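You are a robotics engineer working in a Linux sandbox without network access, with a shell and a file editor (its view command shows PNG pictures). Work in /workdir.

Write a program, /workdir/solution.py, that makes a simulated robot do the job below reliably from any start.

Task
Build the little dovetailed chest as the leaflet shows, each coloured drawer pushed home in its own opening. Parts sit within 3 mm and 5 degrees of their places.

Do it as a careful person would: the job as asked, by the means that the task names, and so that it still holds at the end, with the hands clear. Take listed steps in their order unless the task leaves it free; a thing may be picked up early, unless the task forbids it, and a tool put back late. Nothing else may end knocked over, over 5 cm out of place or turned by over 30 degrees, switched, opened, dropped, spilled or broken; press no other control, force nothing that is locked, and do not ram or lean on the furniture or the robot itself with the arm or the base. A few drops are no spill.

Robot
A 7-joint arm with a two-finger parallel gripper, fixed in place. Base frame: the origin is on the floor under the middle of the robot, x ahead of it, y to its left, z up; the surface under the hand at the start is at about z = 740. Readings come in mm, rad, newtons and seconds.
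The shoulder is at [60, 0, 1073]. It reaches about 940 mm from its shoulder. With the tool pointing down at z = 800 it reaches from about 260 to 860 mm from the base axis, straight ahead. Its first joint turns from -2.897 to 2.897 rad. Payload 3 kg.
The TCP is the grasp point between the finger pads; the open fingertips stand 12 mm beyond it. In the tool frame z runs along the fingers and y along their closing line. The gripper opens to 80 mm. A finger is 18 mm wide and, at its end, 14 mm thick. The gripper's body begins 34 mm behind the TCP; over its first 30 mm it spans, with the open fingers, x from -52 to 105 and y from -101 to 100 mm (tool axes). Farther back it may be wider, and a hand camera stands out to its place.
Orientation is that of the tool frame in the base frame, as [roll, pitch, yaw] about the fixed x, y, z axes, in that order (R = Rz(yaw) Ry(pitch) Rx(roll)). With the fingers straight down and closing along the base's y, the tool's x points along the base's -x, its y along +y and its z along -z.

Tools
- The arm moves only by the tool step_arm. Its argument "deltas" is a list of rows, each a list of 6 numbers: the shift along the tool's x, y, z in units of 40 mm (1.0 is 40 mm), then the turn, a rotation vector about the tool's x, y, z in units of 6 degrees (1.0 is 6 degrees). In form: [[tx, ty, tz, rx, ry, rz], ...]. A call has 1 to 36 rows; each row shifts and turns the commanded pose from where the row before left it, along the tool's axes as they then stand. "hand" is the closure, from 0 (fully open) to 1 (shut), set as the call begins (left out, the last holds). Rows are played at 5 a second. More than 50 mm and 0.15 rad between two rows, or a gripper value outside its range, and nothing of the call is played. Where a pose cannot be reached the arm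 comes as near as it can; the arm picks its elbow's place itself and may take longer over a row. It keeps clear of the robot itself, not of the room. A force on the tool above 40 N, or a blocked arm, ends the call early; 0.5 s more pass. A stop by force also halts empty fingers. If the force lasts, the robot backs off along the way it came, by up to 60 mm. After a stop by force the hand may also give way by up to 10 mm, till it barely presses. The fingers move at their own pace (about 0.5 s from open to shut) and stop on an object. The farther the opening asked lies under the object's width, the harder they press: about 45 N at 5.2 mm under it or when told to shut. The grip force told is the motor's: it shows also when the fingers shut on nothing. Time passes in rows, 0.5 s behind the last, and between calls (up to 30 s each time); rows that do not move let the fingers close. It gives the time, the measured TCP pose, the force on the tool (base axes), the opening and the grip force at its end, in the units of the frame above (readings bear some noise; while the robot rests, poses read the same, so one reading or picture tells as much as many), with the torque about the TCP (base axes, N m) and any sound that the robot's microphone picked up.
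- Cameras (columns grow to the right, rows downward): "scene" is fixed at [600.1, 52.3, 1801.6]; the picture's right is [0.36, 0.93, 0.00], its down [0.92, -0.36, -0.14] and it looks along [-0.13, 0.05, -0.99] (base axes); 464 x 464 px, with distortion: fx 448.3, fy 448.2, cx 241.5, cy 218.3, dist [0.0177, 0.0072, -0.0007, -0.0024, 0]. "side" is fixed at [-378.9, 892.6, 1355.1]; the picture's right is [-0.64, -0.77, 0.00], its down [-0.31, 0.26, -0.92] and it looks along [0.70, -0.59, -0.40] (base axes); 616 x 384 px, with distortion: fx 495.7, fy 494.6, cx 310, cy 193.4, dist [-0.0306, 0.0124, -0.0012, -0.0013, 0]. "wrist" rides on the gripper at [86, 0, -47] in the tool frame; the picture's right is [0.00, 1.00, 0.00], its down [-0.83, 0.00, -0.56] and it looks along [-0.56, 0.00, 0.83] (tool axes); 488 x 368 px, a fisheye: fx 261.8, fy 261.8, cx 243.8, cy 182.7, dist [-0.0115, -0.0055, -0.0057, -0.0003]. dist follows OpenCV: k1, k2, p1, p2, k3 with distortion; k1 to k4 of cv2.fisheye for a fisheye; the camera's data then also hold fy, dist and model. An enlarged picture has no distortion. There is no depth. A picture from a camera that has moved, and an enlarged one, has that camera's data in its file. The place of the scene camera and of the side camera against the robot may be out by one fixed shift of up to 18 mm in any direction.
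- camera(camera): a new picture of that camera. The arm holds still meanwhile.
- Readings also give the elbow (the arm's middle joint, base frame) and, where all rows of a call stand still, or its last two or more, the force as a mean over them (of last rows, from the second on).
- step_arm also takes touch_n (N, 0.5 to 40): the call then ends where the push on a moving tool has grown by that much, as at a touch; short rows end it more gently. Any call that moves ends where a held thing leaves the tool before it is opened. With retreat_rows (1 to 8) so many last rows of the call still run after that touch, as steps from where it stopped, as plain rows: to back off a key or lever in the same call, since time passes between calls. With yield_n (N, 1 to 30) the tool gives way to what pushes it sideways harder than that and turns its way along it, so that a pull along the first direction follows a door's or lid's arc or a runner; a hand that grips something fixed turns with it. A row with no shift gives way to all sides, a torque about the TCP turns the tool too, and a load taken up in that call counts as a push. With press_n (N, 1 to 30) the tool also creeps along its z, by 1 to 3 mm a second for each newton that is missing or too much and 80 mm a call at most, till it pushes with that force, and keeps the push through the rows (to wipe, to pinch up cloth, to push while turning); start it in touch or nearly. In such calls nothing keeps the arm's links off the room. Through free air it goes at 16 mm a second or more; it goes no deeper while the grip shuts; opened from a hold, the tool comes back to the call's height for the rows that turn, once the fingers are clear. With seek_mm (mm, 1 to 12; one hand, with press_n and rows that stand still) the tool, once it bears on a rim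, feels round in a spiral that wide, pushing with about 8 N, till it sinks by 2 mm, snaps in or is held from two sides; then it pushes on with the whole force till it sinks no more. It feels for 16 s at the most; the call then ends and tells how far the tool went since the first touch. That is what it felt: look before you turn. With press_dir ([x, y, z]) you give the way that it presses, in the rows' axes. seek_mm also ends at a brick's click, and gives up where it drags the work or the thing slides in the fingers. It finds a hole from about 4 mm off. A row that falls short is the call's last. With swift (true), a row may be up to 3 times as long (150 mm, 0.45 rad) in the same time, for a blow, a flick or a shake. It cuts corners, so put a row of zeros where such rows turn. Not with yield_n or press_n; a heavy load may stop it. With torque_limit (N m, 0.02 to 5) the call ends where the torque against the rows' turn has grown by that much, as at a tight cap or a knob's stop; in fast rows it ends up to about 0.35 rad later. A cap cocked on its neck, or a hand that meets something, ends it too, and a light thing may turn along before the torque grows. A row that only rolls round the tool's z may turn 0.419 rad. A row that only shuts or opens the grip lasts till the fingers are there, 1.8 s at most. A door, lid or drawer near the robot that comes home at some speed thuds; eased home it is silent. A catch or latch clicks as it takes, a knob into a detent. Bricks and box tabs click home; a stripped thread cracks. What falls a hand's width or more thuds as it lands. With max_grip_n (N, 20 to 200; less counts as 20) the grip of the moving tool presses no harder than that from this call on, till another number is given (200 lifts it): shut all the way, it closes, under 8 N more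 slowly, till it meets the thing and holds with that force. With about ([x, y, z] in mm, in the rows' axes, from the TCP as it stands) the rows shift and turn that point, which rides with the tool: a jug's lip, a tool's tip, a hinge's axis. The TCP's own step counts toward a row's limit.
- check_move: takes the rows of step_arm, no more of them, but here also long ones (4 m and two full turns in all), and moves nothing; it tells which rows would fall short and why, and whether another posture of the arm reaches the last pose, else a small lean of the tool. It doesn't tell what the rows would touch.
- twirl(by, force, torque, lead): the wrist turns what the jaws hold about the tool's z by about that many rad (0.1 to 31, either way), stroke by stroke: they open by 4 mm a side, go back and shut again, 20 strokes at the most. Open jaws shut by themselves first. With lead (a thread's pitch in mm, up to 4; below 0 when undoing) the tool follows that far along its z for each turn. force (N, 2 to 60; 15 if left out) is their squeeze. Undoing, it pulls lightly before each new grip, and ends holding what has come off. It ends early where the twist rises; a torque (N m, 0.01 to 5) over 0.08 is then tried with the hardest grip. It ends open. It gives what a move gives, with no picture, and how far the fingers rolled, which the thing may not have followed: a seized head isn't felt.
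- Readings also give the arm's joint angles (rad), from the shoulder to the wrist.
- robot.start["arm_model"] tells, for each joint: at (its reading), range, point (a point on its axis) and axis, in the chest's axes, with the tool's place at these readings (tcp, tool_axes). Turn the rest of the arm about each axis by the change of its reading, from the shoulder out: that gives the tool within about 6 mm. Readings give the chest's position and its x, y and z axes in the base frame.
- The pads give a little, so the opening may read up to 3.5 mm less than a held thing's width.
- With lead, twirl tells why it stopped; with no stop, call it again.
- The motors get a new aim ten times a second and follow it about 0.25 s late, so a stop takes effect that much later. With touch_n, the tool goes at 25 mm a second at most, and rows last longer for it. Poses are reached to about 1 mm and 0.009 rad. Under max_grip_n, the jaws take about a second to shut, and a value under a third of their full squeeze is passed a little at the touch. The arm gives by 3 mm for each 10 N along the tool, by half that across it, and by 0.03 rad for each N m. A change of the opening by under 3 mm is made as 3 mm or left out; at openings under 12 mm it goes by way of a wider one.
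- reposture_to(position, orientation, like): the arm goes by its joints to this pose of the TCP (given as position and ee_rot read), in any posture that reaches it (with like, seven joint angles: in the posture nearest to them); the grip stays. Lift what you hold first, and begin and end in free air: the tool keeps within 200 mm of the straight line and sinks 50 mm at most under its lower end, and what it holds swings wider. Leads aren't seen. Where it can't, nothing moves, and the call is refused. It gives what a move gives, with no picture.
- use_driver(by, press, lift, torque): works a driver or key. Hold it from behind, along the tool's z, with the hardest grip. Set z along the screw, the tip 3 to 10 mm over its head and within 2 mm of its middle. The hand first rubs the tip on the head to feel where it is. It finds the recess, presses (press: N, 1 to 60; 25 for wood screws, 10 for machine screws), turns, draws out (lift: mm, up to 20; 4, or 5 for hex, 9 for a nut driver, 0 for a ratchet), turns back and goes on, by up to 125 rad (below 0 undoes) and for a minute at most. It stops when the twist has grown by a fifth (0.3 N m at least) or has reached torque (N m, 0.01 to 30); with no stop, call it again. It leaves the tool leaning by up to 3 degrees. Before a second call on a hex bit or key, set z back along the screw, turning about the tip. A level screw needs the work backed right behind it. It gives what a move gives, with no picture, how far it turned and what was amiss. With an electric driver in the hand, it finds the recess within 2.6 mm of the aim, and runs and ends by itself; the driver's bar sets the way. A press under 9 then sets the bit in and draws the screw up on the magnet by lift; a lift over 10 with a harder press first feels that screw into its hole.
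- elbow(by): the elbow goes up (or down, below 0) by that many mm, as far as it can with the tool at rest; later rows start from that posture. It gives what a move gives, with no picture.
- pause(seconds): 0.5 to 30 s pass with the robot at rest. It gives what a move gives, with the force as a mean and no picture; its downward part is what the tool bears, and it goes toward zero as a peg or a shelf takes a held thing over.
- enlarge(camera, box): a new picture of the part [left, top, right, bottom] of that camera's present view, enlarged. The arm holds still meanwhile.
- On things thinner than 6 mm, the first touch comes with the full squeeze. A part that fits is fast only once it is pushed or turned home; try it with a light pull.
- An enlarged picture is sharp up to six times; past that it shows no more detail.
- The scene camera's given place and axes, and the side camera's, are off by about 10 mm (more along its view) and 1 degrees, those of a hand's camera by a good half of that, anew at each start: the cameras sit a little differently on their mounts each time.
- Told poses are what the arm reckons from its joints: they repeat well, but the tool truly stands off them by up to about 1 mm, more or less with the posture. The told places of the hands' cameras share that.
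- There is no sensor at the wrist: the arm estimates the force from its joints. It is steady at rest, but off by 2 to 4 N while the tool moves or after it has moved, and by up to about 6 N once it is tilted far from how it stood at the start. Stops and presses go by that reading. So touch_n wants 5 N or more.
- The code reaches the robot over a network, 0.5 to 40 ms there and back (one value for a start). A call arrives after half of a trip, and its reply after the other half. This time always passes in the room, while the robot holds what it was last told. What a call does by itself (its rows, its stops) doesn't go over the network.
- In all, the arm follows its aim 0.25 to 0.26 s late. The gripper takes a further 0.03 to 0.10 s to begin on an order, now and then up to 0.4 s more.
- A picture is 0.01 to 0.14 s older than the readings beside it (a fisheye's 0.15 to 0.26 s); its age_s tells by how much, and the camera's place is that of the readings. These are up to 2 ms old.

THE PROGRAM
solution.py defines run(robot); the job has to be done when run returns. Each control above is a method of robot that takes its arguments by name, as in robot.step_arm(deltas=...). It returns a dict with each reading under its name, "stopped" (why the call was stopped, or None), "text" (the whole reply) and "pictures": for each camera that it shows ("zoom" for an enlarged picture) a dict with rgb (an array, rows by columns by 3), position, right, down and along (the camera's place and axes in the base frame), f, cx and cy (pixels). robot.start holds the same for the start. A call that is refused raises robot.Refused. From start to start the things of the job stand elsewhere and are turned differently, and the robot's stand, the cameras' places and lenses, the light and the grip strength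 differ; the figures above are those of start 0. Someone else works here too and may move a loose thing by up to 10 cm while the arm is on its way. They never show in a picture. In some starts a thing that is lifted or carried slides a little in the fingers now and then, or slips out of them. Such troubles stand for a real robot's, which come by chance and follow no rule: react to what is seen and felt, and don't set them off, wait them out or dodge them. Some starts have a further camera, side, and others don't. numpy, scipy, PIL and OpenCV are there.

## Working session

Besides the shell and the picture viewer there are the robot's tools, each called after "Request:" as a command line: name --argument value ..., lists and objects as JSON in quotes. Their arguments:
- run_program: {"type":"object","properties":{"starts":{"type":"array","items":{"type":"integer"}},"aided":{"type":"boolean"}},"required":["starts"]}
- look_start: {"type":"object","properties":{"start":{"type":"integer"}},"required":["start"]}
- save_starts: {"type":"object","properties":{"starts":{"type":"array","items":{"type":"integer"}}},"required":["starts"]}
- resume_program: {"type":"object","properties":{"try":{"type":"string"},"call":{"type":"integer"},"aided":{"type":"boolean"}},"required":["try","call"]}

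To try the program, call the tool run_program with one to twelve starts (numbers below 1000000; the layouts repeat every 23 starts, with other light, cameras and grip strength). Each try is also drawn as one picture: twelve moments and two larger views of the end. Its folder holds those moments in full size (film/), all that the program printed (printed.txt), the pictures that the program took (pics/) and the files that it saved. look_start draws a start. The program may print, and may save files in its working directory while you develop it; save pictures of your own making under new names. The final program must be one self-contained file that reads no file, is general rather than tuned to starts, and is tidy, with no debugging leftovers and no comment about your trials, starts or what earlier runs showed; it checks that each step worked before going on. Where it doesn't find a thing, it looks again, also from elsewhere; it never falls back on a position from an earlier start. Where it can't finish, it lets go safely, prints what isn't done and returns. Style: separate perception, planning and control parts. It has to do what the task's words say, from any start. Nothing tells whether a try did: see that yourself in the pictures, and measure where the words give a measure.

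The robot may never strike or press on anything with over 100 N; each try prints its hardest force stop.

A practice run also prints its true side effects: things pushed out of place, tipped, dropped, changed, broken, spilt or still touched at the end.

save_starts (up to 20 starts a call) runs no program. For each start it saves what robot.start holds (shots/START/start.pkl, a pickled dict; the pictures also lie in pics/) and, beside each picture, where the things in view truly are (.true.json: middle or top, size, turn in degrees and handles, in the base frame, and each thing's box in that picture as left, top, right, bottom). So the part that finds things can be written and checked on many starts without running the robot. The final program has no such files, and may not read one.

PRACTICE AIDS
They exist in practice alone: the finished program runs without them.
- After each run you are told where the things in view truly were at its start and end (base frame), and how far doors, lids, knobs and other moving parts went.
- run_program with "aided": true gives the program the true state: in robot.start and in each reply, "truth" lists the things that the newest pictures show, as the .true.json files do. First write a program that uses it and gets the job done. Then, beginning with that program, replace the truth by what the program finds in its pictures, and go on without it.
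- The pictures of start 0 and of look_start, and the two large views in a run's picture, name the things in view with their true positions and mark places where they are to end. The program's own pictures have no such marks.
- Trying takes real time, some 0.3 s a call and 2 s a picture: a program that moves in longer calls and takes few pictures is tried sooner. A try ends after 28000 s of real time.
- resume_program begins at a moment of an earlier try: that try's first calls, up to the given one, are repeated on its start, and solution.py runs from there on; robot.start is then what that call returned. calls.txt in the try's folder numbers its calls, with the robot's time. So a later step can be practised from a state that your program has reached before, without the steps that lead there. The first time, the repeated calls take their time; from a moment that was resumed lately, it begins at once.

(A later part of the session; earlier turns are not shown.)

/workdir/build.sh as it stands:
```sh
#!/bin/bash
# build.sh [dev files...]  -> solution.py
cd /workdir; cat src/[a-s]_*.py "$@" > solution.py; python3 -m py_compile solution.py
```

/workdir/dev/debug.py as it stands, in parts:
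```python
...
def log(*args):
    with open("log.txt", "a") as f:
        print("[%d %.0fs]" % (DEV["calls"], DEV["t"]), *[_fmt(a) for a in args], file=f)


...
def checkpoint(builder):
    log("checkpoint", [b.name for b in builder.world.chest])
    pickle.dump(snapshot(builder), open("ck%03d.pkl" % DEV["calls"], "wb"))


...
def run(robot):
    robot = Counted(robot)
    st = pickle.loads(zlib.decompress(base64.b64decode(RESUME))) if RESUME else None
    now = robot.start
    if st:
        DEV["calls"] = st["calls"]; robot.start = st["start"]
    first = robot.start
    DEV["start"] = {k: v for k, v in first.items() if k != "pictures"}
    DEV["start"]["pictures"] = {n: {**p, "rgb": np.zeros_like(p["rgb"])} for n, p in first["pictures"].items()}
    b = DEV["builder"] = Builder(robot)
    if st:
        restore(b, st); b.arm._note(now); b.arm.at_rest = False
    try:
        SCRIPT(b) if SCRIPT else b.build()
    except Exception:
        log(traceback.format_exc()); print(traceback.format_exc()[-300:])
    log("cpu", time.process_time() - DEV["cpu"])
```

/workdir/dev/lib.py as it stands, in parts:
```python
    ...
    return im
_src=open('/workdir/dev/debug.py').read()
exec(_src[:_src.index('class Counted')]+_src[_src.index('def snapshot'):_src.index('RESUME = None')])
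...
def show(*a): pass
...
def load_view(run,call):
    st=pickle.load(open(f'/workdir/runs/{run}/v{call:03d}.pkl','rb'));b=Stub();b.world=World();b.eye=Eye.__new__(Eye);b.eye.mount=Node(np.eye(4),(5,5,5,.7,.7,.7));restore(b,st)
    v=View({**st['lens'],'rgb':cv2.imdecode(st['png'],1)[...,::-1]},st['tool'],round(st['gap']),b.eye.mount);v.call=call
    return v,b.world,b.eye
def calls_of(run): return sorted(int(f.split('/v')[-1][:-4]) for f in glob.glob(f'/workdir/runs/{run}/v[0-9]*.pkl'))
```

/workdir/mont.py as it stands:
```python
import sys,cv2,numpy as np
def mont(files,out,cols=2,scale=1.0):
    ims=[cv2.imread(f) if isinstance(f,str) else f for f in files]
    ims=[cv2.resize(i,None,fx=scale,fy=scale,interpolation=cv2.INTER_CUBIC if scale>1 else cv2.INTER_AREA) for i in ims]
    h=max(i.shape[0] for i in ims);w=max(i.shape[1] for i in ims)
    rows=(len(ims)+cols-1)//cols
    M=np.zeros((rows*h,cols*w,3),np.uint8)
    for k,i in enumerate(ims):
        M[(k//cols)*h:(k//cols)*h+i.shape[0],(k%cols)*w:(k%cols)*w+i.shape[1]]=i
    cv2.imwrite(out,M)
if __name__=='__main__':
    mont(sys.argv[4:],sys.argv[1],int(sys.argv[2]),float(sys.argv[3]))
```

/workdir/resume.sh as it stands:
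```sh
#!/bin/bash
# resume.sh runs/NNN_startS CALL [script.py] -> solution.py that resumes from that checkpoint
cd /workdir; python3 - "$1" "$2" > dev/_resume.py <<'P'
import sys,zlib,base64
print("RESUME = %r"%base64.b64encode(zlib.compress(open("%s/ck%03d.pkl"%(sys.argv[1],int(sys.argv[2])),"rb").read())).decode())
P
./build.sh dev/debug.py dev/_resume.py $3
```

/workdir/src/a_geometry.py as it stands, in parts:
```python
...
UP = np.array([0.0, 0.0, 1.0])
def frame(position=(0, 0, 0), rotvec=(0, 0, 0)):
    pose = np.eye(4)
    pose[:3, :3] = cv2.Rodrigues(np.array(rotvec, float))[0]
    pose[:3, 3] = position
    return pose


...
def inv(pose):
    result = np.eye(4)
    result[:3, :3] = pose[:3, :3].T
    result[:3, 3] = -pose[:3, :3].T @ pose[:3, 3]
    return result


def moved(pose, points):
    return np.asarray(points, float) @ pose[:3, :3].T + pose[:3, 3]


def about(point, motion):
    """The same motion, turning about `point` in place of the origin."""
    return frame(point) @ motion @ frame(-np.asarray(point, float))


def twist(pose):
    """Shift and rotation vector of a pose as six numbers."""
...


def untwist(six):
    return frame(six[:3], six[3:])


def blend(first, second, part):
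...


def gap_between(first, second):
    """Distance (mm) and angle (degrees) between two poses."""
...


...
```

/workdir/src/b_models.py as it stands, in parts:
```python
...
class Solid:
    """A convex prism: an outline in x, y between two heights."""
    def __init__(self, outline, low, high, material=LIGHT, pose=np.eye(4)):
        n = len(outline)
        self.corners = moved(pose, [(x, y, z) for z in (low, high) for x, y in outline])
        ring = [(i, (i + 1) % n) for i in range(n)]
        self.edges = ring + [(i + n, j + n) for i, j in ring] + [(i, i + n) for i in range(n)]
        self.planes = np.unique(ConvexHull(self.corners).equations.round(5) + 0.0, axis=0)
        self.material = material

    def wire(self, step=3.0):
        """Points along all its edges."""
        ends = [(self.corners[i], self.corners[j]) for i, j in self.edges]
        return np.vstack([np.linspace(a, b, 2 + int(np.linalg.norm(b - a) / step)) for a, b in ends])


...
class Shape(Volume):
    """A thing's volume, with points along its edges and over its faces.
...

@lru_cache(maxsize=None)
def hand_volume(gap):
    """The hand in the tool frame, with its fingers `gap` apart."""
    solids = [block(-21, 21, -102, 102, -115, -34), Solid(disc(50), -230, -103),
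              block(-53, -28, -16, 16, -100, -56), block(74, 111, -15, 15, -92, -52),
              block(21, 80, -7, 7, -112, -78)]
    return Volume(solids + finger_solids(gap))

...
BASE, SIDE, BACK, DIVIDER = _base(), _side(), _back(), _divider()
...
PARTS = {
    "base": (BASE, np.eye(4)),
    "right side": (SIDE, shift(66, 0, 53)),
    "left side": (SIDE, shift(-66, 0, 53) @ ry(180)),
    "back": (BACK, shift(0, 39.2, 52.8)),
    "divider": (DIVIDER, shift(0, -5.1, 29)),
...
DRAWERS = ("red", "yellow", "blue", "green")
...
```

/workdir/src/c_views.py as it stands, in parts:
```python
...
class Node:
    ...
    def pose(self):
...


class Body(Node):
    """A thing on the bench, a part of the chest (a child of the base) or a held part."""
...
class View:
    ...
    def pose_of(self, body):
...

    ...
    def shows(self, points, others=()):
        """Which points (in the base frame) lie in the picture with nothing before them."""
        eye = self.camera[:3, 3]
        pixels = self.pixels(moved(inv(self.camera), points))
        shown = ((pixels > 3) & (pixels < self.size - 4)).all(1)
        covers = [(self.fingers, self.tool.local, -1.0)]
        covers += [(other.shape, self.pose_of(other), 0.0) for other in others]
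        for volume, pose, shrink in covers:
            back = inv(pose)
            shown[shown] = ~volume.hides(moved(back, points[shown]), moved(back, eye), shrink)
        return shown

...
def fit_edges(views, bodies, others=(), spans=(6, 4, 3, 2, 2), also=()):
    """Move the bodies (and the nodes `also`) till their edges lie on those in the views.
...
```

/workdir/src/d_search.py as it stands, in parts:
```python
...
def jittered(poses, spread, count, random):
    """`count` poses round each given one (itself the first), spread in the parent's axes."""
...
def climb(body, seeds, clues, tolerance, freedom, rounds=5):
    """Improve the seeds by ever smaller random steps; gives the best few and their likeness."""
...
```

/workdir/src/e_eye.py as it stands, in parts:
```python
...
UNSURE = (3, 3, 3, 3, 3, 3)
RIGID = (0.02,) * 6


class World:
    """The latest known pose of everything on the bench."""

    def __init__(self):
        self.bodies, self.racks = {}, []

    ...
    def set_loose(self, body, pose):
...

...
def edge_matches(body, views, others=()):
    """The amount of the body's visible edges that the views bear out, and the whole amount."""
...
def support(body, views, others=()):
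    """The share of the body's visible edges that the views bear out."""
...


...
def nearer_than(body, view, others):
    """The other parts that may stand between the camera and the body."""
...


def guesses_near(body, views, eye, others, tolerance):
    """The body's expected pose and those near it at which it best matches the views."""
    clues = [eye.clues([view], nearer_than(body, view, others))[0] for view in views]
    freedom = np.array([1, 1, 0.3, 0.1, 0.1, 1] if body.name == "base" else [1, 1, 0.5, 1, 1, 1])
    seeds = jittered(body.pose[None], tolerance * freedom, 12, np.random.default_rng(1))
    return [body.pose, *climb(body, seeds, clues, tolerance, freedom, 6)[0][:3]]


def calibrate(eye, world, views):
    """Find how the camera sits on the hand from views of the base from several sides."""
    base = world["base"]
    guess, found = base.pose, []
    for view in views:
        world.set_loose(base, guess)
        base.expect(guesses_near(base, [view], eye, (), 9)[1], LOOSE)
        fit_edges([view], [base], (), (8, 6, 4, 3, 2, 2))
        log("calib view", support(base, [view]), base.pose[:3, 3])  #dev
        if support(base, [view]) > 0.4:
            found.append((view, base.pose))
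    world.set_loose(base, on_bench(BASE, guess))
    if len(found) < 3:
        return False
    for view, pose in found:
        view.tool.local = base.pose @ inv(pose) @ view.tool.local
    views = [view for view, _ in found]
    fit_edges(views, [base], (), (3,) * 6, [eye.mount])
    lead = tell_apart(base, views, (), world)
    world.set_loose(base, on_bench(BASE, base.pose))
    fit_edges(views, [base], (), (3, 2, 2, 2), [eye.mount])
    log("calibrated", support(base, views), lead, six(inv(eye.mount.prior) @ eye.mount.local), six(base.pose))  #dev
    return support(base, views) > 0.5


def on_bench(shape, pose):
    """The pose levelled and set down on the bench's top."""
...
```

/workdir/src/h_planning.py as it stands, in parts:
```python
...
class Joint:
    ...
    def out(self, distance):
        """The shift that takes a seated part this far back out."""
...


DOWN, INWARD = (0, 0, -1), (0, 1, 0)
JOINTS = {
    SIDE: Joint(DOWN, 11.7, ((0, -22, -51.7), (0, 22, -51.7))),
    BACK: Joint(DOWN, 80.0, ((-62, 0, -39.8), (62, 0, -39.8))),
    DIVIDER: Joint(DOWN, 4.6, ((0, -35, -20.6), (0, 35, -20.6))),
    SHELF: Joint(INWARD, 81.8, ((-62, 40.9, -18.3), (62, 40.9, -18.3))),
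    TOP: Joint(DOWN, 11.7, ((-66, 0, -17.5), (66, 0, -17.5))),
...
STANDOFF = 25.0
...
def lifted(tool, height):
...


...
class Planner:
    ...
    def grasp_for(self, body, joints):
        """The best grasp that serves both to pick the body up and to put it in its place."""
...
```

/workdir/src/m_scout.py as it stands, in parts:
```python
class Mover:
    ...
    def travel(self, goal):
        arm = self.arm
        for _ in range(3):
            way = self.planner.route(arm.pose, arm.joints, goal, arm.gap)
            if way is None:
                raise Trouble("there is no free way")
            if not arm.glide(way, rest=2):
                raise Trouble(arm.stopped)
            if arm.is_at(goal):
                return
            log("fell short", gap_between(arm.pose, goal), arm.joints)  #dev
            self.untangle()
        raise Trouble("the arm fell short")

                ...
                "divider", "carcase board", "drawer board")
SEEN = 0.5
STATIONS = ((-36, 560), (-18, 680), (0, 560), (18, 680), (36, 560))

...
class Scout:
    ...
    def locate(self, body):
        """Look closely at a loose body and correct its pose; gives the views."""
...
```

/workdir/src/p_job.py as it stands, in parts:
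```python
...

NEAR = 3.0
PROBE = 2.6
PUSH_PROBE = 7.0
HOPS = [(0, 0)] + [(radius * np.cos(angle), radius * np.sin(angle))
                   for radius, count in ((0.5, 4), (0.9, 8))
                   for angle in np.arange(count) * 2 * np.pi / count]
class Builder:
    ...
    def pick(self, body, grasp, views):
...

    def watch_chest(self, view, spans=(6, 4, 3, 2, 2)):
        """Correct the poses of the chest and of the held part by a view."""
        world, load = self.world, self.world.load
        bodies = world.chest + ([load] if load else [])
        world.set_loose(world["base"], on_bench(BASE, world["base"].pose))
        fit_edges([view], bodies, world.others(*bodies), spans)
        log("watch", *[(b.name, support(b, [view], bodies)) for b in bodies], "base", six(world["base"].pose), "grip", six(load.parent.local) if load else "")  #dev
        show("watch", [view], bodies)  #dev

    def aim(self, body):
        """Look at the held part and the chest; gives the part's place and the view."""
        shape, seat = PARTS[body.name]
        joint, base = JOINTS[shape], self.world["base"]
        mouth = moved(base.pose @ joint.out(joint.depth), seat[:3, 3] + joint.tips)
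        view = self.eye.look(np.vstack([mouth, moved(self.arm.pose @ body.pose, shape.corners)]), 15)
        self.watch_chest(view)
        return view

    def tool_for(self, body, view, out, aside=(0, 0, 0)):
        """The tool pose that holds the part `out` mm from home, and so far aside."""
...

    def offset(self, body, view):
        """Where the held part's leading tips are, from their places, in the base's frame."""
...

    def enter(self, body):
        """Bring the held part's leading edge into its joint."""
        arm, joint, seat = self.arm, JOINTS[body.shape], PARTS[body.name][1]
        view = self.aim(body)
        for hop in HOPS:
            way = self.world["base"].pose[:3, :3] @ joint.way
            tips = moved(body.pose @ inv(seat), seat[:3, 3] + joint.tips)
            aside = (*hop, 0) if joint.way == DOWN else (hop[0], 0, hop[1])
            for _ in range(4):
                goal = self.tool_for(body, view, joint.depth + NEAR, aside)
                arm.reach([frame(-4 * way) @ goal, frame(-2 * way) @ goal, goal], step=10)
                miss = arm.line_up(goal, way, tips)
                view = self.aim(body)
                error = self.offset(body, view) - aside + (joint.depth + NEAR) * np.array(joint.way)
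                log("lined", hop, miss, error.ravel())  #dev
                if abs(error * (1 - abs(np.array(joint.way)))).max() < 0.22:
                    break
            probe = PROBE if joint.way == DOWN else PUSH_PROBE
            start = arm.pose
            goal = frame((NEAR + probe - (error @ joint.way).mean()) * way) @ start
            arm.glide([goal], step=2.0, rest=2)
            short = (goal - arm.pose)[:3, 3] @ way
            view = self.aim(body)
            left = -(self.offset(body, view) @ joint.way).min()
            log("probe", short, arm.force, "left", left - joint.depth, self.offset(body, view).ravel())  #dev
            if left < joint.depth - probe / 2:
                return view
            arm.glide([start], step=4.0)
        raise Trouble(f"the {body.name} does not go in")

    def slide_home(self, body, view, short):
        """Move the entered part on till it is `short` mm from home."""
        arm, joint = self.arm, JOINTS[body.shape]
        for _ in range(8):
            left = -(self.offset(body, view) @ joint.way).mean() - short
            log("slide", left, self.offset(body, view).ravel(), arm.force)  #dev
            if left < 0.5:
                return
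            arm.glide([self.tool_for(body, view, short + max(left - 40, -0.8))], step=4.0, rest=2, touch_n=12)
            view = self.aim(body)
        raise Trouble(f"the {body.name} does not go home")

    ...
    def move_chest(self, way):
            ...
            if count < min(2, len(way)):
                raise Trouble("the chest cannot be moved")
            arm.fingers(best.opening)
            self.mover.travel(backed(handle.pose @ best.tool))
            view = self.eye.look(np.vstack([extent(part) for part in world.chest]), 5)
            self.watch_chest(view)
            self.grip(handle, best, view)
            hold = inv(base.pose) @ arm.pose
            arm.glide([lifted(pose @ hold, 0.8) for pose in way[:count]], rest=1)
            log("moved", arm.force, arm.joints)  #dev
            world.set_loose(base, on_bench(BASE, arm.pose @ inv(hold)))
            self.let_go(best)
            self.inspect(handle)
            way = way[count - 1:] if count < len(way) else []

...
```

```bash
cd /workdir && mkdir -p bak && cp -r src bak/src_0612 && cat > src/k_control.py <<'E'


# ======================================================================================
# Control
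# ======================================================================================

class Trouble(Exception):
    """A step did not go as planned."""


class Arm:
    """Moves the tool through poses given in the base frame, and works the fingers.

    Rows count from the commanded pose, `aim`; the tool settles within about 1 mm of it.
    """

    def __init__(self, robot):
        self.robot, self.at_rest = robot, True
        self.random = np.random.default_rng(0)
        self._note(robot.start)
        self.aim = self.pose

    def _note(self, reply):
        self.pose = frame(reply["position"])
        self.pose[:3, :3] = Rotation.from_euler("xyz", reply["ee_rot"]).as_matrix()
        self.joints = np.array(reply["joint angles"], float)
        self.force = np.array(reply["contact_force"], float)
        self.gap, self.stopped = reply["finger_gap"], reply["stopped"]
        self.text = reply["text"]  #dev

    def glide(self, poses, step=48.0, rest=0, **options):
        """Go through the poses in rows of `step` mm at most; False if the robot stopped early."""
        rows, aims = [], [self.aim]
        for goal in poses:
            start = aims[-1]
            distance, angle = gap_between(start, goal)
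            count = int(np.ceil(max(distance / step, angle / 8.4) - 1e-4))
            aims += [blend(start, goal, (k + 1) / count) for k in range(count)]
        aims += aims[-1:] * (rest if len(aims) > 1 else max(rest, 1))
        for before, after in zip(aims, aims[1:]):
            six = twist(inv(before) @ after)
            rows.append([*(six[:3] / 40).tolist(), *(np.degrees(six[3:]) / 6).tolist()])
        for first in range(0, len(rows), 36):
            self._note(self.robot.step_arm(deltas=rows[first:first + 36], **options))
            self.aim = aims[min(first + 36, len(rows))]
            if self.stopped or "press_n" in options or not self.is_at(self.aim, 6.0):
                self.aim = self.pose
                break
        self.at_rest = rest >= 2 and not self.stopped
        return not self.stopped

    def reach(self, poses, **options):
        """As `glide` through free air, but it is trouble if the tool does not arrive."""
        if not (self.glide(poses, **options) and self.is_at(poses[-1], 6.0)):
            raise Trouble(self.stopped or "the arm fell short")
        self.relearn_aim()

    def relearn_aim(self):
        """With the tool free, its measured pose tells where the aim truly is."""
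        distance, angle = gap_between(self.aim, self.pose)
        self.aim = blend(self.aim, self.pose, 0.8 if distance > 1.3 or angle > 0.7 else 0.3)

    def nudge(self, vector, **options):
        """Shift the aim by a vector, and nothing else."""
        return self.glide([frame(vector) @ self.aim], **options)

    def is_at(self, goal, within=4.0):
        distance, angle = gap_between(self.pose, goal)
        return distance < within and angle < 2.5

    def steady(self):
        if not self.at_rest:
            self.glide([], rest=2)

    def repose(self, goal, joints):
        self._note(self.robot.reposture_to(
            position=goal[:3, 3].tolist(), like=joints.tolist(),
            orientation=Rotation.from_matrix(goal[:3, :3]).as_euler("xyz").tolist()))
        self.aim, self.at_rest = self.pose, False

    def fingers(self, gap):
        self.glide([], hand=float(np.clip(1 - gap / 80, 0, 1)))

    def line_up(self, goal, tips, tolerances, tries=25):
        """Bring the points `tips` (tool frame) to where they would be with the tool at `goal`.

        `tolerances` are vectors, each the inverse of the miss allowed in its direction. The arm
        moves in coarse steps, so it is tried with slightly different aims till one lands well.
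        """
        middle = tips.mean(0)
        for attempt in range(tries):
            miss = abs((moved(self.pose, tips) - moved(goal, tips)) @ tolerances.T).max()
            if miss < 1 + attempt / tries:
                break
            dither = self.random.normal(size=6) * np.r_[[0.15] * 3, [np.radians(0.2)] * 3]
            self.reach([goal @ about(middle, untwist(dither * bool(attempt)))], step=6.0)
        log("line up", attempt, miss)  #dev
        return miss
E
python3 - <<'E'
import re
p='/workdir/src/m_scout.py';s=open(p).read()
s=s.replace("""            if arm.is_at(goal):
                return
""","""            if arm.is_at(goal, 6.0):
                arm.relearn_aim()
                return
""")
open(p,'w').write(s)
p='/workdir/src/c_views.py';s=open(p).read()
s=s.replace("covers += [(other.shape, self.pose_of(other), 0.0) for other in others]","covers += [(other.shape, self.pose_of(other), 0.6) for other in others]")
open(p,'w').write(s)
p='/workdir/dev/debug.py';s=open(p).read()
s=s.replace("b.arm._note(now); b.arm.at_rest = False","b.arm._note(now); b.arm.at_rest = False; b.arm.aim = b.arm.pose")
open(p,'w').write(s)
E
cat > dev/s_capture.py <<'E'


def SCRIPT(b):
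    arm, w = b.arm, b.world
    body = w["right side"]
    views = b.scout.locate(body)
    grasp = b.planner.grasp_for(body, arm.joints)
    b.pick(body, grasp, views)
    joint, seat = JOINTS[body.shape], PARTS[body.name][1]
    b.mover.travel(w["base"].pose @ joint.out(joint.depth + STANDOFF) @ seat @ inv(body.pose))
    view = b.aim(body)
    arm.reach([b.tool_for(body, view, joint.depth + 4)], step=10)
    checkpoint(b)
    for hop in [(0, 0), (0, .5), (0, -.5), (0, .8), (0, -.8), (0, 1.3), (-.6, 0), (-1, 0), (1, 0), (1.8, 0), (-1.0, 1.5)]:
        view = b.aim(body)
        R = w["base"].pose[:3, :3]
        tips = moved(body.pose @ inv(seat), seat[:3, 3] + joint.tips)
        arm.line_up(b.tool_for(body, view, joint.depth + 2, (*hop, 0)), tips, (R / [0.25, 0.12, 0.8]).T)
        view = b.aim(body)
        start, aim = arm.pose, arm.aim
        log("BEFORE", hop, (b.offset(body, view) - [0, 0, joint.depth]).ravel())
        arm.nudge(-5 * UP, step=1.5, rest=1)
        log("PROBE", (moved(arm.pose, tips) - moved(start, tips)).mean(0) @ R, arm.force @ R)
        if hop == (-1.0, 1.5):
            arm.glide([], rest=3, press_n=8, seek_mm=3)
            log("SEEK", (moved(arm.pose, tips) - moved(start, tips)).mean(0) @ R, arm.force @ R, arm.text)
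        view = b.aim(body)
        log("AFTER", (b.offset(body, view) - [0, 0, joint.depth]).ravel())
        arm.glide([aim, lifted(aim, 1.5)], step=3)
E
./resume.sh runs/015_start0 27 dev/s_capture.py
```

```text
(no output)
```

Request:
resume_program --try "015_start0" --call 27

```text
start 0: the program ran to its end; ended at 235 s after 196 calls; force stops 0; side effects: chest side b is still touched; picture: runs/019_start0/film.png
truly, at the start (base frame, mm): chest base middle [590.0, 64.0, 753.0], turned 150.0 degrees; chest side middle [592.0, 469.0, 803.0], turned 76.0 degrees; chest side middle [576.0, 407.0, 803.0], turned -104.0 degrees; chest back panel middle [491.0, 444.0, 791.0], turned -104.0 degrees; chest divider middle [376.0, 349.0, 772.0], turned -104.0 degrees; chest shelf middle [386.0, 478.0, 772.0], turned 25.0 degrees; chest top middle [564.0, 293.0, 768.0], turned -90.0 degrees; red brad drawer middle [617.0, -244.0, 769.0], turned 167.0 degrees; yellow brad drawer middle [449.0, -117.0, 769.0], turned 22.0 degrees; blue brad drawer middle [463.0, -297.0, 766.0], turned -112.0 degrees; green brad drawer middle [601.0, -120.0, 769.0], turned -175.0 degrees; drawer board middle [499.0, -184.0, 745.0], turned -100.0 degrees; carcase board middle [482.0, 400.0, 751.0], turned -104.0 degrees; chest leaflet middle [827.0, 134.0, 873.0], turned -88.0 degrees
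truly, at the end (base frame, mm): chest base middle [589.0, 62.0, 753.0], turned 151.0 degrees; chest side middle [592.0, 469.0, 803.0], turned 76.0 degrees; chest side middle [532.0, 94.0, 820.0], turned 151.0 degrees; chest back panel middle [491.0, 444.0, 791.0], turned -104.0 degrees; chest divider middle [376.0, 349.0, 772.0], turned -104.0 degrees; chest shelf middle [386.0, 478.0, 772.0], turned 25.0 degrees; chest top middle [564.0, 293.0, 768.0], turned -90.0 degrees; red brad drawer middle [617.0, -244.0, 769.0], turned 167.0 degrees; yellow brad drawer middle [449.0, -117.0, 769.0], turned 22.0 degrees; blue brad drawer middle [463.0, -297.0, 766.0], turned -112.0 degrees; green brad drawer middle [601.0, -120.0, 769.0], turned -175.0 degrees; chest leaflet middle [827.0, 134.0, 873.0], turned -88.0 degrees; drawer board middle [499.0, -184.0, 745.0], turned -100.0 degrees; carcase board middle [482.0, 400.0, 751.0], turned -104.0 degrees; lorry chassis middle [535.0, 27.0, 417.0], turned -90.0 degrees
```

```bash
cd /workdir && grep -v "watch" runs/019_start0/log.txt | cut -c1-260; grep watch runs/019_start0/log.txt | cut -c1-220 | sed -n '1,6p;30,34p'
```

```text
[29 82s] locate right side 0.77 63.33 [ 576.24  406.95  802.69    0.1    -0.1  -103.63]
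[31 87s] locate right side 0.84 65.13 [ 576.6   406.69  802.61    0.18   -0.09 -103.69]
[34 91s] hover right side 0.83 [-0.01  0.01  0.12  0.01 -0.01  0.02] [-0.12  0.02  0.3   0.01 -0.   -0.01]
[37 94s] grip right side 12.00 [0.5 1.6 0.1] [ 0.43  0.29 -0.27 -0.08  0.    0.13]
[41 103s] checkpoint (base)
[56 113s] line up 13 0.59
[58 114s] BEFORE (0 0) [-0.12  0.6   1.89 -0.09  0.6   1.85]
[59 116s] PROBE [-0.09 -0.06 -5.4 ] [ 0.89  0.05 -0.8 ]
[61 117s] AFTER [-0.26  0.08 -3.36 -0.19  0.08 -3.42]
[80 130s] line up 16 0.38
[82 131s] BEFORE (0 0.50) [-0.21  0.68  2.3  -0.24  0.68  2.12]
[83 133s] PROBE [-0.25  0.67 -2.5 ] [ 0.4  -0.69  4.  ]
[85 134s] AFTER [-0.34  1.53 -0.4  -0.35  1.53 -0.33]
[101 145s] line up 13 1.25
[103 146s] BEFORE (0 -0.50) [ 0.3  -0.61  1.5   0.47 -0.61  1.77]
[104 148s] PROBE [ 0.25  0.36 -4.4 ] [ 1.34 -0.73 -1.2 ]
[106 149s] AFTER [ 0.29 -0.31 -3.11  0.48 -0.31 -2.72]
[116 156s] line up 7 0.70
[118 157s] BEFORE (0 0.80) [-0.03  0.92  2.25  0.14  0.92  2.18]
[119 158s] PROBE [-0.09  0.03 -5.01] [-0.2  -0.46 -1.6 ]
[121 159s] AFTER [-0.29  0.28 -2.73  0.14  0.28 -2.55]
[128 164s] line up 4 0.76
[130 165s] BEFORE (0 -0.80) [-0.19 -0.8   2.68 -0.14 -0.8   2.45]
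[131 167s] PROBE [-0.4  -0.12 -4.9 ] [ 1.03  0.   -0.5 ]
[133 168s] AFTER [-0.25 -0.28 -1.79 -0.38 -0.28 -2.13]
[138 171s] line up 2 0.75
[140 172s] BEFORE (0 1.30) [0.27 1.31 2.06 0.11 1.31 2.14]
[141 174s] PROBE [-0.35 -0.04 -2.2 ] [ 1.37 -0.61  3.5 ]
[143 175s] AFTER [-0.04  1.39 -0.08 -0.31  1.38 -0.07]
[158 185s] line up 12 1.05
[160 186s] BEFORE (-0.60 0) [-0.95 -0.39  2.28 -0.74 -0.39  2.32]
[161 188s] PROBE [-0.79 -0.27 -2.4 ] [1.83 1.04 4.2 ]
[163 189s] AFTER [-1.77 -0.64 -0.22 -1.59 -0.64 -0.17]
[179 200s] line up 13 1.39
[181 201s] BEFORE (-1 0) [-0.75  0.07  2.5  -0.96  0.06  1.85]
[182 203s] PROBE [ 0.68 -0.2  -4.9 ] [ 0.07  0.49 -0.5 ]
[184 204s] AFTER [-0.24  0.18 -2.22 -0.43  0.17 -2.92]
[191 209s] line up 4 0.57
[193 210s] BEFORE (1 0) [0.82 0.2  2.29 0.8  0.2  2.02]
[194 211s] PROBE [ 0.01 -0.01 -4.9 ] [0.61 0.34 0.3 ]
[196 212s] AFTER [ 0.88  0.37 -2.72  0.75  0.37 -2.97]
[205 218s] line up 6 1.17
[207 219s] BEFORE (1.80 0) [1.78 0.39 2.82 1.66 0.39 2.51]
[208 221s] PROBE [-0.38 -0.41 -3.6 ] [-0.31  0.98  2.2 ]
[210 222s] AFTER [ 1.56  0.31 -0.66  1.41  0.31 -0.85]
[216 226s] line up 3 0.65
[218 227s] BEFORE (-1.00 1.50) [-0.67  1.61  1.67 -0.85  1.61  1.82]
[219 229s] PROBE [ 0.08 -0.44 -2.2 ] [ 1.8  -1.96  5.1 ]
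[220 232s] STOPPED step_arm stopped in row 3: it sank and bears again, or is held from two sides; the commanded pose is now the measured one (-0.60 1.30 -0.90)
[220 232s] SEEK [  0.23  -0.3  -13.5 ] [ 1.16 -0.85 -0.9 ] t: 232.2
position: [531.0, 94.2, 832.4]
ee_rot: [-3.133, 0.007, -2.084]
contact_force: [-0.6, 1.3, -0.9]
mean force: [-1.17, 2.12, 5.39]
ft_torque: [-0.24, -0.14, -0.01]
finger_gap: 12.0
finger_force: 45.1
joint angles: [0.241, 0.258, -0.04, 2.471, 0.026, 0.4, -0.878]
elbow: [217.0, 35.0, 1357.0]
joints allow a turn about the tool's z of: [3.665, -3.491]
the tool went since the first touch: [-0.8, 0.1, -11.1]
chest position: [0.0, 0.1, 1072.9]
chest axes: [[1.0, 0.0, 0.0], [0.0, 1.0, 0.0], [0.0, 0.0, 1.0]]
stopped in row 3: it sank and bears again, or is held from two sides; the commanded pose is now the measured one
[222 233s] AFTER [ -0.38   0.33 -11.74  -0.23   0.33 -11.62]
[223 235s] cpu 4.29
[40 102s] watch (base 0.90) (right side 0.67) base [590.16  63.91 753.26  -0.02   0.13 150.33] grip [-0.61 -0.29  0.24 -0.2  -0.05 -0.32]
[43 104s] watch (base 0.88) (right side 0.79) base [589.91  63.85 753.6    0.08   0.06 150.27] grip [-1.04 -0.33  0.42 -0.25  0.38 -0.41]
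[58 114s] watch (base 0.83) (right side 0.78) base [590.17  63.84 753.52   0.01   0.24 150.08] grip [-1.01 -0.42  0.41 -0.04  0.41 -0.36]
[61 117s] watch (base 0.79) (right side 0.79) base [589.87  63.82 753.46   0.16   0.18 150.16] grip [-1.06 -0.38  0.4  -0.12  0.37 -0.39]
[64 119s] watch (base 0.86) (right side 0.77) base [590.05  63.49 753.44   0.02   0.07 150.29] grip [-0.95 -0.4   0.37 -0.09  0.35 -0.38]
[82 131s] watch (base 0.85) (right side 0.78) base [590.06  63.63 753.49  -0.03   0.47 150.24] grip [-1.   -0.4   0.39 -0.08  0.39 -0.37]
[207 219s] watch (base 0.83) (right side 0.88) base [589.54  63.22 753.58   0.01   0.21 150.88] grip [-0.35 -0.36 -0.05 -0.04  0.56 -0.61]
[210 222s] watch (base 0.79) (right side 0.87) base [589.88  63.37 753.42   0.01   0.24 150.96] grip [-0.34 -0.36 -0.05 -0.03  0.61 -0.61]
[213 224s] watch (base 0.81) (right side 0.87) base [589.43  63.05 753.3    0.11   0.2  150.82] grip [-0.37 -0.36 -0.03 -0.02  0.61 -0.61]
[218 227s] watch (base 0.79) (right side 0.86) base [589.72  63.09 753.48   0.02   0.15 150.88] grip [-0.34 -0.35 -0.05 -0.05  0.6  -0.63]
[222 233s] watch (base 0.77) (right side 0.86) base [589.52  62.47 753.41   0.13   0.05 151.39] grip [-0.23 -0.34 -0.16 -0.25  0.72 -0.6 ]
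```

```bash
cd /workdir && python3 - <<'E'
p='/workdir/src/b_models.py';s=open(p).read()
s=s.replace("""        n = len(outline)
        self.corners""","""        n = len(outline)
        self.recipe = outline, low, high, material, pose
        self.corners""")
s=s.replace('''    def wire(self, step=3.0):''','''    def placed(self, pose):
        return Solid(*self.recipe[:4], pose @ self.recipe[4])

    def wire(self, step=3.0):''')
s+='''

@lru_cache(maxsize=None)
def carcase_shape(names):
    """These parts, each in its place, as one shape."""
    return Shape([solid.placed(PARTS[name][1]) for name in names for solid in PARTS[name][0].solids], {}, step=2.5)
'''
open(p,'w').write(s)

p='/workdir/src/e_eye.py';s=open(p).read()
s=s.replace('''def calibrate(eye''','''def carcase_of(world):
    """The chest without its drawers, as one body."""
    names = tuple(sorted(part.name for part in world.chest if part.name not in DRAWERS))
    return Body("base", carcase_shape(names), world["base"].pose)


def follow_chest(view, eye, world):
    """Correct the poses of the chest and of the held part by a view; gives the support of both."""
    base, load = world["base"], world.load
    chest, held = world.chest, [load] if load else []
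    bodies, others = chest + held, world.others(*chest)
    nodes = [view.tool, *bodies, *(body.parent for body in held)]
    before = [node.local for node in nodes]

    def attempt(base_pose, load_pose):
        for node, local in zip(nodes, before):
            node.local = local
        world.set_loose(base, on_bench(BASE, base_pose))
        for body in held:
            body.parent.local = load_pose @ inv(body.local)
        fit_edges([view], bodies, others)
        amounts = np.array([edge_matches(body, [view], bodies + others) for body in bodies])
        groups = np.array([amounts[:len(chest)].sum(0), amounts[len(chest):].sum(0)])
        shares = groups[:, 0] / (groups[:, 1] + 10) + [0, not held]
        return shares, [node.local for node in nodes]

    guesses = [base.pose], [load.pose if load else None]
    results = [attempt(guesses[0][0], guesses[1][0])]
    if results[0][0].min() < WELL_SEEN:
        if results[0][0][0] < WELL_SEEN:
            clues = eye.clues([view], held)
            guesses[0].extend(climb_near(carcase_of(world), guesses[0][0], clues, 7, ON_A_PLANE))
        if results[0][0][1] < WELL_SEEN:
            guesses[1].extend(climb_near(load, guesses[1][0], eye.clues([view]), 7, IN_THE_FINGERS))
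        for k in range(1, max(map(len, guesses))):
            results.append(attempt(*(guess[min(k, len(guess) - 1)] for guess in guesses)))
        log("follow", [r[0] for r in results])  #dev
    shares, best = max(results, key=lambda result: result[0].sum())
    for node, local in zip(nodes, best):
        node.local = local
    return shares


def calibrate(eye''')
old=s[s.index("def guesses_near"):s.index("def carcase_of")]
s=s.replace(old,'''def climb_near(body, pose, clues, tolerance, freedom):
    """The poses near this one at which the body best matches the clues."""
    seeds = jittered(pose[None], tolerance * freedom, 12, np.random.default_rng(1))
    return list(climb(body, seeds, clues, tolerance, freedom, 6)[0][:3])


def guesses_near(body, views, eye, others, tolerance):
    """The body's expected pose and those near it at which it best matches the views."""
    clues = [eye.clues([view], nearer_than(body, view, others))[0] for view in views]
    freedom = ON_A_PLANE if body.name == "base" else ANY_WAY
    return [body.pose, *climb_near(body, body.pose, clues, tolerance, freedom)]


''')
s=s.replace('''RIGID = (0.02,) * 6
''','''RIGID = (0.02,) * 6
# How freely a search varies each of a pose's shifts and turns.
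ON_A_PLANE = np.array([1, 1, 0.3, 0.1, 0.1, 1])
IN_THE_FINGERS = np.array([1, 0.1, 1, 0.1, 1, 0.1])
ANY_WAY = np.array([1, 1, 0.5, 1, 1, 1])
# Shares of a thing's edges that a view has to bear out.
SEEN, WELL_SEEN = 0.5, 0.68
''')
open(p,'w').write(s)
p='/workdir/src/m_scout.py';s=open(p).read()
s=s.replace("SEEN = 0.5\n","")
open(p,'w').write(s)

p='/workdir/src/p_job.py';s=open(p).read()
old=s[s.index("    def watch_chest"):s.index("    def aim(")]
s=s.replace(old,'''    def watch_chest(self, view):
        """Correct the poses of the chest and of the held part by a view."""
        world, load = self.world, self.world.load
        shares = follow_chest(view, self.eye, world)
        bodies = world.chest + ([load] if load else [])  #dev
        log("watch", shares, *[support(b, [view], bodies) for b in bodies], "base", six(world["base"].pose), "grip", six(load.parent.local) if load else "")  #dev
        show("watch", [view], bodies)  #dev

''')
old=s[s.index("    def enter("):s.index("    def slide_home")]
s=s.replace(old,'''    def enter(self, body):
        """Bring the held part's leading edge into its joint."""
        arm, joint, seat = self.arm, JOINTS[body.shape], PARTS[body.name][1]
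        view = self.aim(body)
        arm.reach([self.tool_for(body, view, joint.depth + 2 * NEAR)], step=10)
        for hop in HOPS:
            view = self.aim(body)
            axes = self.world["base"].pose[:3, :3]
            way, tips = axes @ joint.way, moved(body.pose @ inv(seat), seat[:3, 3] + joint.tips)
            aside = (*hop, 0) if joint.way == DOWN else (hop[0], 0, hop[1])
            goal = self.tool_for(body, view, joint.depth + NEAR, aside)
            arm.line_up(goal, tips, (axes / np.where(joint.way, 1.0, 0.3)).T)
            start, aim = arm.pose, arm.aim
            log("lined", hop, ((moved(start, tips) - moved(goal, tips)) @ axes).ravel())  #dev
            probe = PROBE if joint.way == DOWN else PUSH_PROBE
            arm.nudge((NEAR + probe) * way, step=1.5, rest=2)
            short = NEAR + probe - (arm.pose - start)[:3, 3] @ way
            log("probe", short, ((moved(arm.pose, tips) - moved(goal, tips)) @ axes).ravel(), arm.force @ axes)  #dev
            if joint.way == DOWN and short > 1.4:
                arm.glide([], rest=3, press_n=8, seek_mm=2.5, press_dir=(way @ arm.pose[:3, :3]).tolist())
            view = self.aim(body)
            left = -(self.offset(body, view) @ joint.way).min()
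            log("entered", joint.depth - left, self.offset(body, view).ravel())  #dev
            if left < joint.depth - probe / 2:
                return view
            arm.glide([frame(-NEAR * way) @ aim], step=4.0)
        raise Trouble(f"the {body.name} does not go in")

''')
s=s.replace("NEAR = 3.0\nPROBE = 2.6","NEAR = 2.5\nPROBE = 3.0")
s=s.replace("""            arm.glide([lifted(pose @ hold, 0.8) for pose in way[:count]], rest=1)""","""            arm.glide([lifted(pose @ hold, 0.8) for pose in way[:count]], step=20, rest=2)""")
open(p,'w').write(s)
E
cat > dev/t11.py <<'E'
exec(open('/workdir/dev/lib.py').read())
run=sys.argv[1]
for c in map(int,sys.argv[2:]):
    v,w,eye=load_view(run,c);t=time.time()
    sh=follow_chest(v,eye,w);print(c,sh,six(w['base'].pose),'%.1fs'%(time.time()-t))
E
python3 -c "
exec(open('/workdir/dev/lib.py').read());print(calls_of('015_start0')[-30:])"; grep -n "moved\|inspect\|checkpoint" runs/015_start0/log.txt | cut -c1-200
```

```text
[]grep: runs/015_start0/log.txt: No such file or directory
```

```bash
cd /workdir && ls runs/015_start0 runs/016_start0 runs/017_start0 | head -60; ./resume.sh runs/015_start0 27
```

```text
runs/015_start0:
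calls.txt
ck027.pkl
ck062.pkl
ck072.pkl
film
film.png
o019_calib.jpg
o019_survey.jpg
o021_locate_right_side.jpg
o023_locate_right_side.jpg
o025_locate_left_side.jpg
o027_locate_left_side.jpg
o029_locate_right_side.jpg
o031_locate_right_side.jpg
o034_hover_right_side.jpg
o040_watch.jpg
o049_watch.jpg
o055_watch.jpg
o057_watch.jpg
o059_watch.jpg
o062_watch.jpg
o065_watch.jpg
o072_watch.jpg
o074_locate_left_side.jpg
o076_locate_left_side.jpg
o079_hover_left_side.jpg
o085_watch.jpg
o094_watch.jpg
o096_watch.jpg
o106_watch.jpg
o115_watch.jpg
o124_watch.jpg
o133_watch.jpg
o135_watch.jpg
o145_watch.jpg
o147_watch.jpg
o157_watch.jpg
o166_watch.jpg
o169_watch.jpg
o178_watch.jpg
o180_watch.jpg
o190_watch.jpg
o199_watch.jpg
o208_watch.jpg
o214_watch.jpg
o216_watch.jpg
o226_watch.jpg
o235_watch.jpg
o240_watch.jpg
o242_watch.jpg
o252_watch.jpg
o261_watch.jpg
o270_watch.jpg
o279_watch.jpg
o281_watch.jpg
o291_watch.jpg
o297_watch.jpg
o306_watch.jpg
o315_watch.jpg
```

Request:
resume_program --try "015_start0" --call 27

```text
start 0: the program ran to its end; ended at 177 s after 79 calls; force stops 0; side effects: chest side a is still touched; picture: runs/020_start0/film.png
truly, at the start (base frame, mm): chest base middle [590.0, 64.0, 753.0], turned 150.0 degrees; chest side middle [592.0, 469.0, 803.0], turned 76.0 degrees; chest side middle [576.0, 407.0, 803.0], turned -104.0 degrees; chest back panel middle [491.0, 444.0, 791.0], turned -104.0 degrees; chest divider middle [376.0, 349.0, 772.0], turned -104.0 degrees; chest shelf middle [386.0, 478.0, 772.0], turned 25.0 degrees; chest top middle [564.0, 293.0, 768.0], turned -90.0 degrees; red brad drawer middle [617.0, -244.0, 769.0], turned 167.0 degrees; yellow brad drawer middle [449.0, -117.0, 769.0], turned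 22.0 degrees; blue brad drawer middle [463.0, -297.0, 766.0], turned -112.0 degrees; green brad drawer middle [601.0, -120.0, 769.0], turned -175.0 degrees; drawer board middle [499.0, -184.0, 745.0], turned -100.0 degrees; carcase board middle [482.0, 400.0, 751.0], turned -104.0 degrees; chest leaflet middle [827.0, 134.0, 873.0], turned -88.0 degrees
truly, at the end (base frame, mm): chest base middle [558.0, 96.0, 753.0], turned 17.0 degrees; chest side middle [496.0, 77.0, 806.0], turned -163.0 degrees; chest side middle [621.0, 115.0, 806.0], turned 17.0 degrees; chest back panel middle [491.0, 444.0, 791.0], turned -104.0 degrees; chest divider middle [376.0, 349.0, 772.0], turned -104.0 degrees; chest shelf middle [386.0, 478.0, 772.0], turned 25.0 degrees; chest top middle [564.0, 293.0, 768.0], turned -90.0 degrees; red brad drawer middle [617.0, -244.0, 769.0], turned 167.0 degrees; yellow brad drawer middle [449.0, -117.0, 769.0], turned 22.0 degrees; blue brad drawer middle [463.0, -297.0, 766.0], turned -112.0 degrees; green brad drawer middle [601.0, -120.0, 769.0], turned -175.0 degrees; drawer board middle [499.0, -184.0, 745.0], turned -100.0 degrees; chest leaflet middle [827.0, 134.0, 873.0], turned -88.0 degrees; carcase board middle [482.0, 400.0, 751.0], turned -104.0 degrees; lorry chassis middle [535.0, 27.0, 417.0], turned -90.0 degrees
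^
  File "solution.py", line 1845, in insert
    self.slide_home(body, self.enter(body), short)
    ~~~~~~~~~~~~~~~^^^^^^^^^^^^^^^^^^^^^^^^^^^^^^^
  File "solution.py", line 1839, in slide_home
    raise Trouble(f"the {body.name} does not go home")
<run_path>.Trouble: the left side does not go home
```

```bash
cd /workdir && cut -c1-230 runs/020_start0/log.txt | head -150
```

```text
[27 0s] checkpoint (base)
[29 82s] locate right side 0.77 61.47 [ 576.32  406.6   802.71   -0.03   -0.17 -103.56]
[31 87s] locate right side 0.84 70.29 [ 576.42  406.59  802.54    0.1    -0.15 -103.62]
[31 87s] grasp right side 0.00 [ 0.  0. 26.] 0.00
[34 91s] hover right side 0.85 [-0.1   0.13  0.1  -0.03 -0.02  0.  ] [-0.22  0.15  0.13  0.   -0.   -0.01]
[37 94s] grip right side 12.00 [0.3 1.  0. ] [-0.23  0.23  0.07 -0.05  0.05  0.01]
[40 101s] watch [0.89 0.7 ] 0.89 0.70 base [590.47  64.35 753.34   0.04   0.11 150.27] grip [-0.43 -0.27  0.16 -0.23  0.   -0.36]
[43 103s] watch [0.91 0.76] 0.91 0.76 base [589.98  63.39 753.61   0.01   0.27 150.19] grip [-0.72 -0.3   0.1  -0.16 -0.25 -0.41]
[50 108s] line up 7 0.90
[50 108s] lined (0 0) [-0.27 -0.27 -0.29 -0.07 -0.27 -0.54]
[51 110s] probe 0.40 [-0.27 -0.28 -5.39 -0.06 -0.28 -5.64] [ 0.1  -0.18 -1.5 ]
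[52 110s] watch [0.8  0.75] 0.80 0.75 base [589.98  63.19 753.42   0.17   0.31 150.28] grip [-1.02 -0.31  0.25 -0.05 -0.18 -0.42]
[52 110s] entered 2.95 [-0.36 -0.78  8.75 -0.08 -0.78  8.5 ]
[52 110s] slide 8.62 [-0.36 -0.78  8.75 -0.08 -0.78  8.5 ] [ 0.   0.2 -1.5]
[54 112s] watch [0.78 0.82] 0.78 0.82 base [590.07  62.55 753.47   0.2    0.02 150.71] grip [-0.91 -0.34 -0.4  -0.12 -1.01 -0.4 ]
[54 112s] slide 0.22 [ 0.   -2.17  0.39  0.22 -2.17  0.06] [-1.   0.5 -0.2]
[57 114s] watch [0.88 1.  ] 0.86 0.89 base [590.1   62.18 753.13  -0.02   0.15 150.82] grip 
[57 114s] inspect right side (right side [ 0.28  0.04  0.26 -0.11  0.02 -0.14])
[57 114s] checkpoint (base right side)
[57 114s] site [560.1   92.18 753.13  -0.11   0.03  15.82]
[57 114s] move chest 29 29
[60 123s] watch [0.88 1.  ] 0.86 0.90 base [590.08  62.09 753.11  -0.     0.15 150.79] grip 
[63 127s] grip right side 12.00 [ 0.   0.2 -0.2] [-0.49 -0.28 -0.15 -0.08  0.1  -0.24]
[64 133s] moved [-0.1  0.8  0.3] [ 0.65  0.5  -0.44  2.13  0.37  0.59  1.23]
[67 136s] follow ([0.48 1.  ] [0.87 1.  ] [0.41 1.  ] [0.21 1.  ])
[67 136s] watch [0.87 1.  ] 0.87 0.83 base [557.82  94.49 752.36  -0.2    0.13  17.19] grip 
[67 136s] inspect right side (right side [ 0.24  0.1   0.84  0.1  -0.33 -0.02])
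[67 136s] checkpoint (base right side)
[69 141s] locate left side 0.84 103.52 [ 592.93  467.87  802.4  -141.43 -111.25   -0.15]
[71 145s] locate left side 0.87 114.41 [ 592.66  467.97  802.5  -141.45 -111.3    -0.14]
[71 145s] grasp left side 0.00 [  0.  -0. -26.] 0.00
[74 149s] hover left side 0.89 [-0.02 -0.02 -0.02 -0.02  0.01  0.04] [-0.06  0.07  0.02  0.01  0.02 -0.04]
[77 152s] grip left side 12.00 [ 0.2  1.1 -0.4] [-0.33 -0.19 -0.56 -0.11 -0.14  0.04]
[80 159s] follow ([0.64 0.68] [0.9  0.56] [0.91 0.87] [0.91 0.74])
[80 159s] watch [0.91 0.87] 0.91 0.83 0.87 base [558.56  96.65 753.32  -0.05  -0.05  17.22] grip [ 0.7  -0.36 -0.14 -0.05 -0.03 -0.62]
[83 161s] watch [0.88 0.88] 0.88 0.70 0.88 base [558.31  96.24 753.25  -0.15  -0.12  17.35] grip [ 0.76 -0.35 -0.14 -0.06 -0.06 -0.59]
[87 164s] line up 4 0.92
[87 164s] lined (0 0) [ 0.06 -0.27 -0.56  0.08 -0.28 -0.68]
[88 166s] probe 0.40 [ 0.14  0.03 -5.65  0.17  0.03 -5.78] [ 0.29  1.27 -0.8 ]
[89 166s] watch [0.84 0.89] 0.83 0.56 0.89 base [558.48  96.39 753.26  -0.11   0.02  17.45] grip [ 0.79 -0.35 -0.16 -0.05 -0.07 -0.6 ]
[89 166s] entered 3.28 [-0.13  0.04  8.42 -0.03  0.04  8.25]
[89 166s] slide 8.33 [-0.13  0.04  8.42 -0.03  0.04  8.25] [-0.1  1.3 -0.8]
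[90 168s] STOPPED step_arm stopped in row 4: the force on the tool changed by as much as was asked; the commanded pose now lies on the row's line, as far along as the tool got (0.30 1.70 -0.70)
[92 168s] watch [0.79 0.85] 0.79 0.11 0.85 base [558.44  96.44 752.96   0.06   0.03  17.46] grip [ 0.79 -0.33 -0.17 -0.09 -0.21 -0.61]
[92 168s] slide 0.80 [-0.21  0.26  0.85 -0.07  0.26  0.74] [ 0.   1.6 -0.9]
[94 170s] watch [0.8  0.85] 0.80 0.13 0.85 base [558.48  96.53 752.79   0.17   0.19  17.51] grip [ 0.8  -0.33 -0.18 -0.1  -0.25 -0.61]
[94 170s] slide 0.73 [-0.23  0.32  0.77 -0.05  0.32  0.68] [0.1 1.  1.3]
[96 171s] watch [0.8  0.83] 0.80 0.13 0.83 base [558.6   96.65 752.55   0.17   0.13  17.55] grip [ 0.77 -0.34 -0.2  -0.08 -0.31 -0.6 ]
[96 171s] slide 0.87 [-0.18  0.28  0.87 -0.01  0.28  0.87] [-1.4  1.   2.2]
[98 172s] watch [0.8  0.83] 0.80 0.12 0.83 base [558.66  96.7  752.47   0.21   0.1   17.51] grip [ 0.76 -0.33 -0.2  -0.11 -0.32 -0.6 ]
[98 172s] slide 1.00 [-0.29  0.24  1.01 -0.14  0.24  0.99] [0.1 1.7 1.2]
[100 173s] watch [0.8  0.83] 0.80 0.12 0.83 base [558.64  96.79 752.45   0.22   0.09  17.55] grip [ 0.77 -0.34 -0.2  -0.11 -0.33 -0.6 ]
[100 173s] slide 1.04 [-0.28  0.2   1.05 -0.15  0.2   1.03] [0.  1.7 2.2]
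[102 174s] watch [0.8  0.83] 0.80 0.12 0.83 base [558.67  96.85 752.39   0.25   0.08  17.53] grip [ 0.77 -0.34 -0.2  -0.11 -0.34 -0.6 ]
[102 174s] slide 1.12 [-0.32  0.13  1.14 -0.2   0.13  1.1 ] [-0.4  1.2  1.9]
[104 176s] watch [0.8  0.83] 0.80 0.12 0.83 base [558.65  96.85 752.39   0.26   0.07  17.53] grip [ 0.78 -0.34 -0.2  -0.1  -0.34 -0.6 ]
[104 176s] slide 1.14 [-0.29  0.11  1.16 -0.17  0.11  1.11] [-1.1  0.8  5.5]
[106 177s] watch [0.8  0.84] 0.80 0.12 0.84 base [558.72  96.84 752.43   0.28   0.06  17.5 ] grip [ 0.78 -0.34 -0.21 -0.1  -0.34 -0.6 ]
[106 177s] Traceback (most recent call last):
  File "solution.py", line 2094, in run
    SCRIPT(b) if SCRIPT else b.build()
                             ~~~~~~~^^
  File "solution.py", line 1955, in build
    self.fit(todo[0])
    ~~~~~~~~^^^^^^^^^
  File "solution.py", line 1926, in fit
    self.insert(body, grasp)
    ~~~~~~~~~~~^^^^^^^^^^^^^
  File "solution.py", line 1845, in insert
    self.slide_home(body, self.enter(body), short)
    ~~~~~~~~~~~~~~~^^^^^^^^^^^^^^^^^^^^^^^^^^^^^^^
  File "solution.py", line 1839, in slide_home
    raise Trouble(f"the {body.name} does not go home")
<run_path>.Trouble: the left side does not go home

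[106 177s] cpu 12.54
```

```bash
cd /workdir && python3 mont.py v/a.png 2 0.8 runs/020_start0/o083_watch.jpg runs/020_start0/o098_watch.jpg
```

```text
(no output)
```

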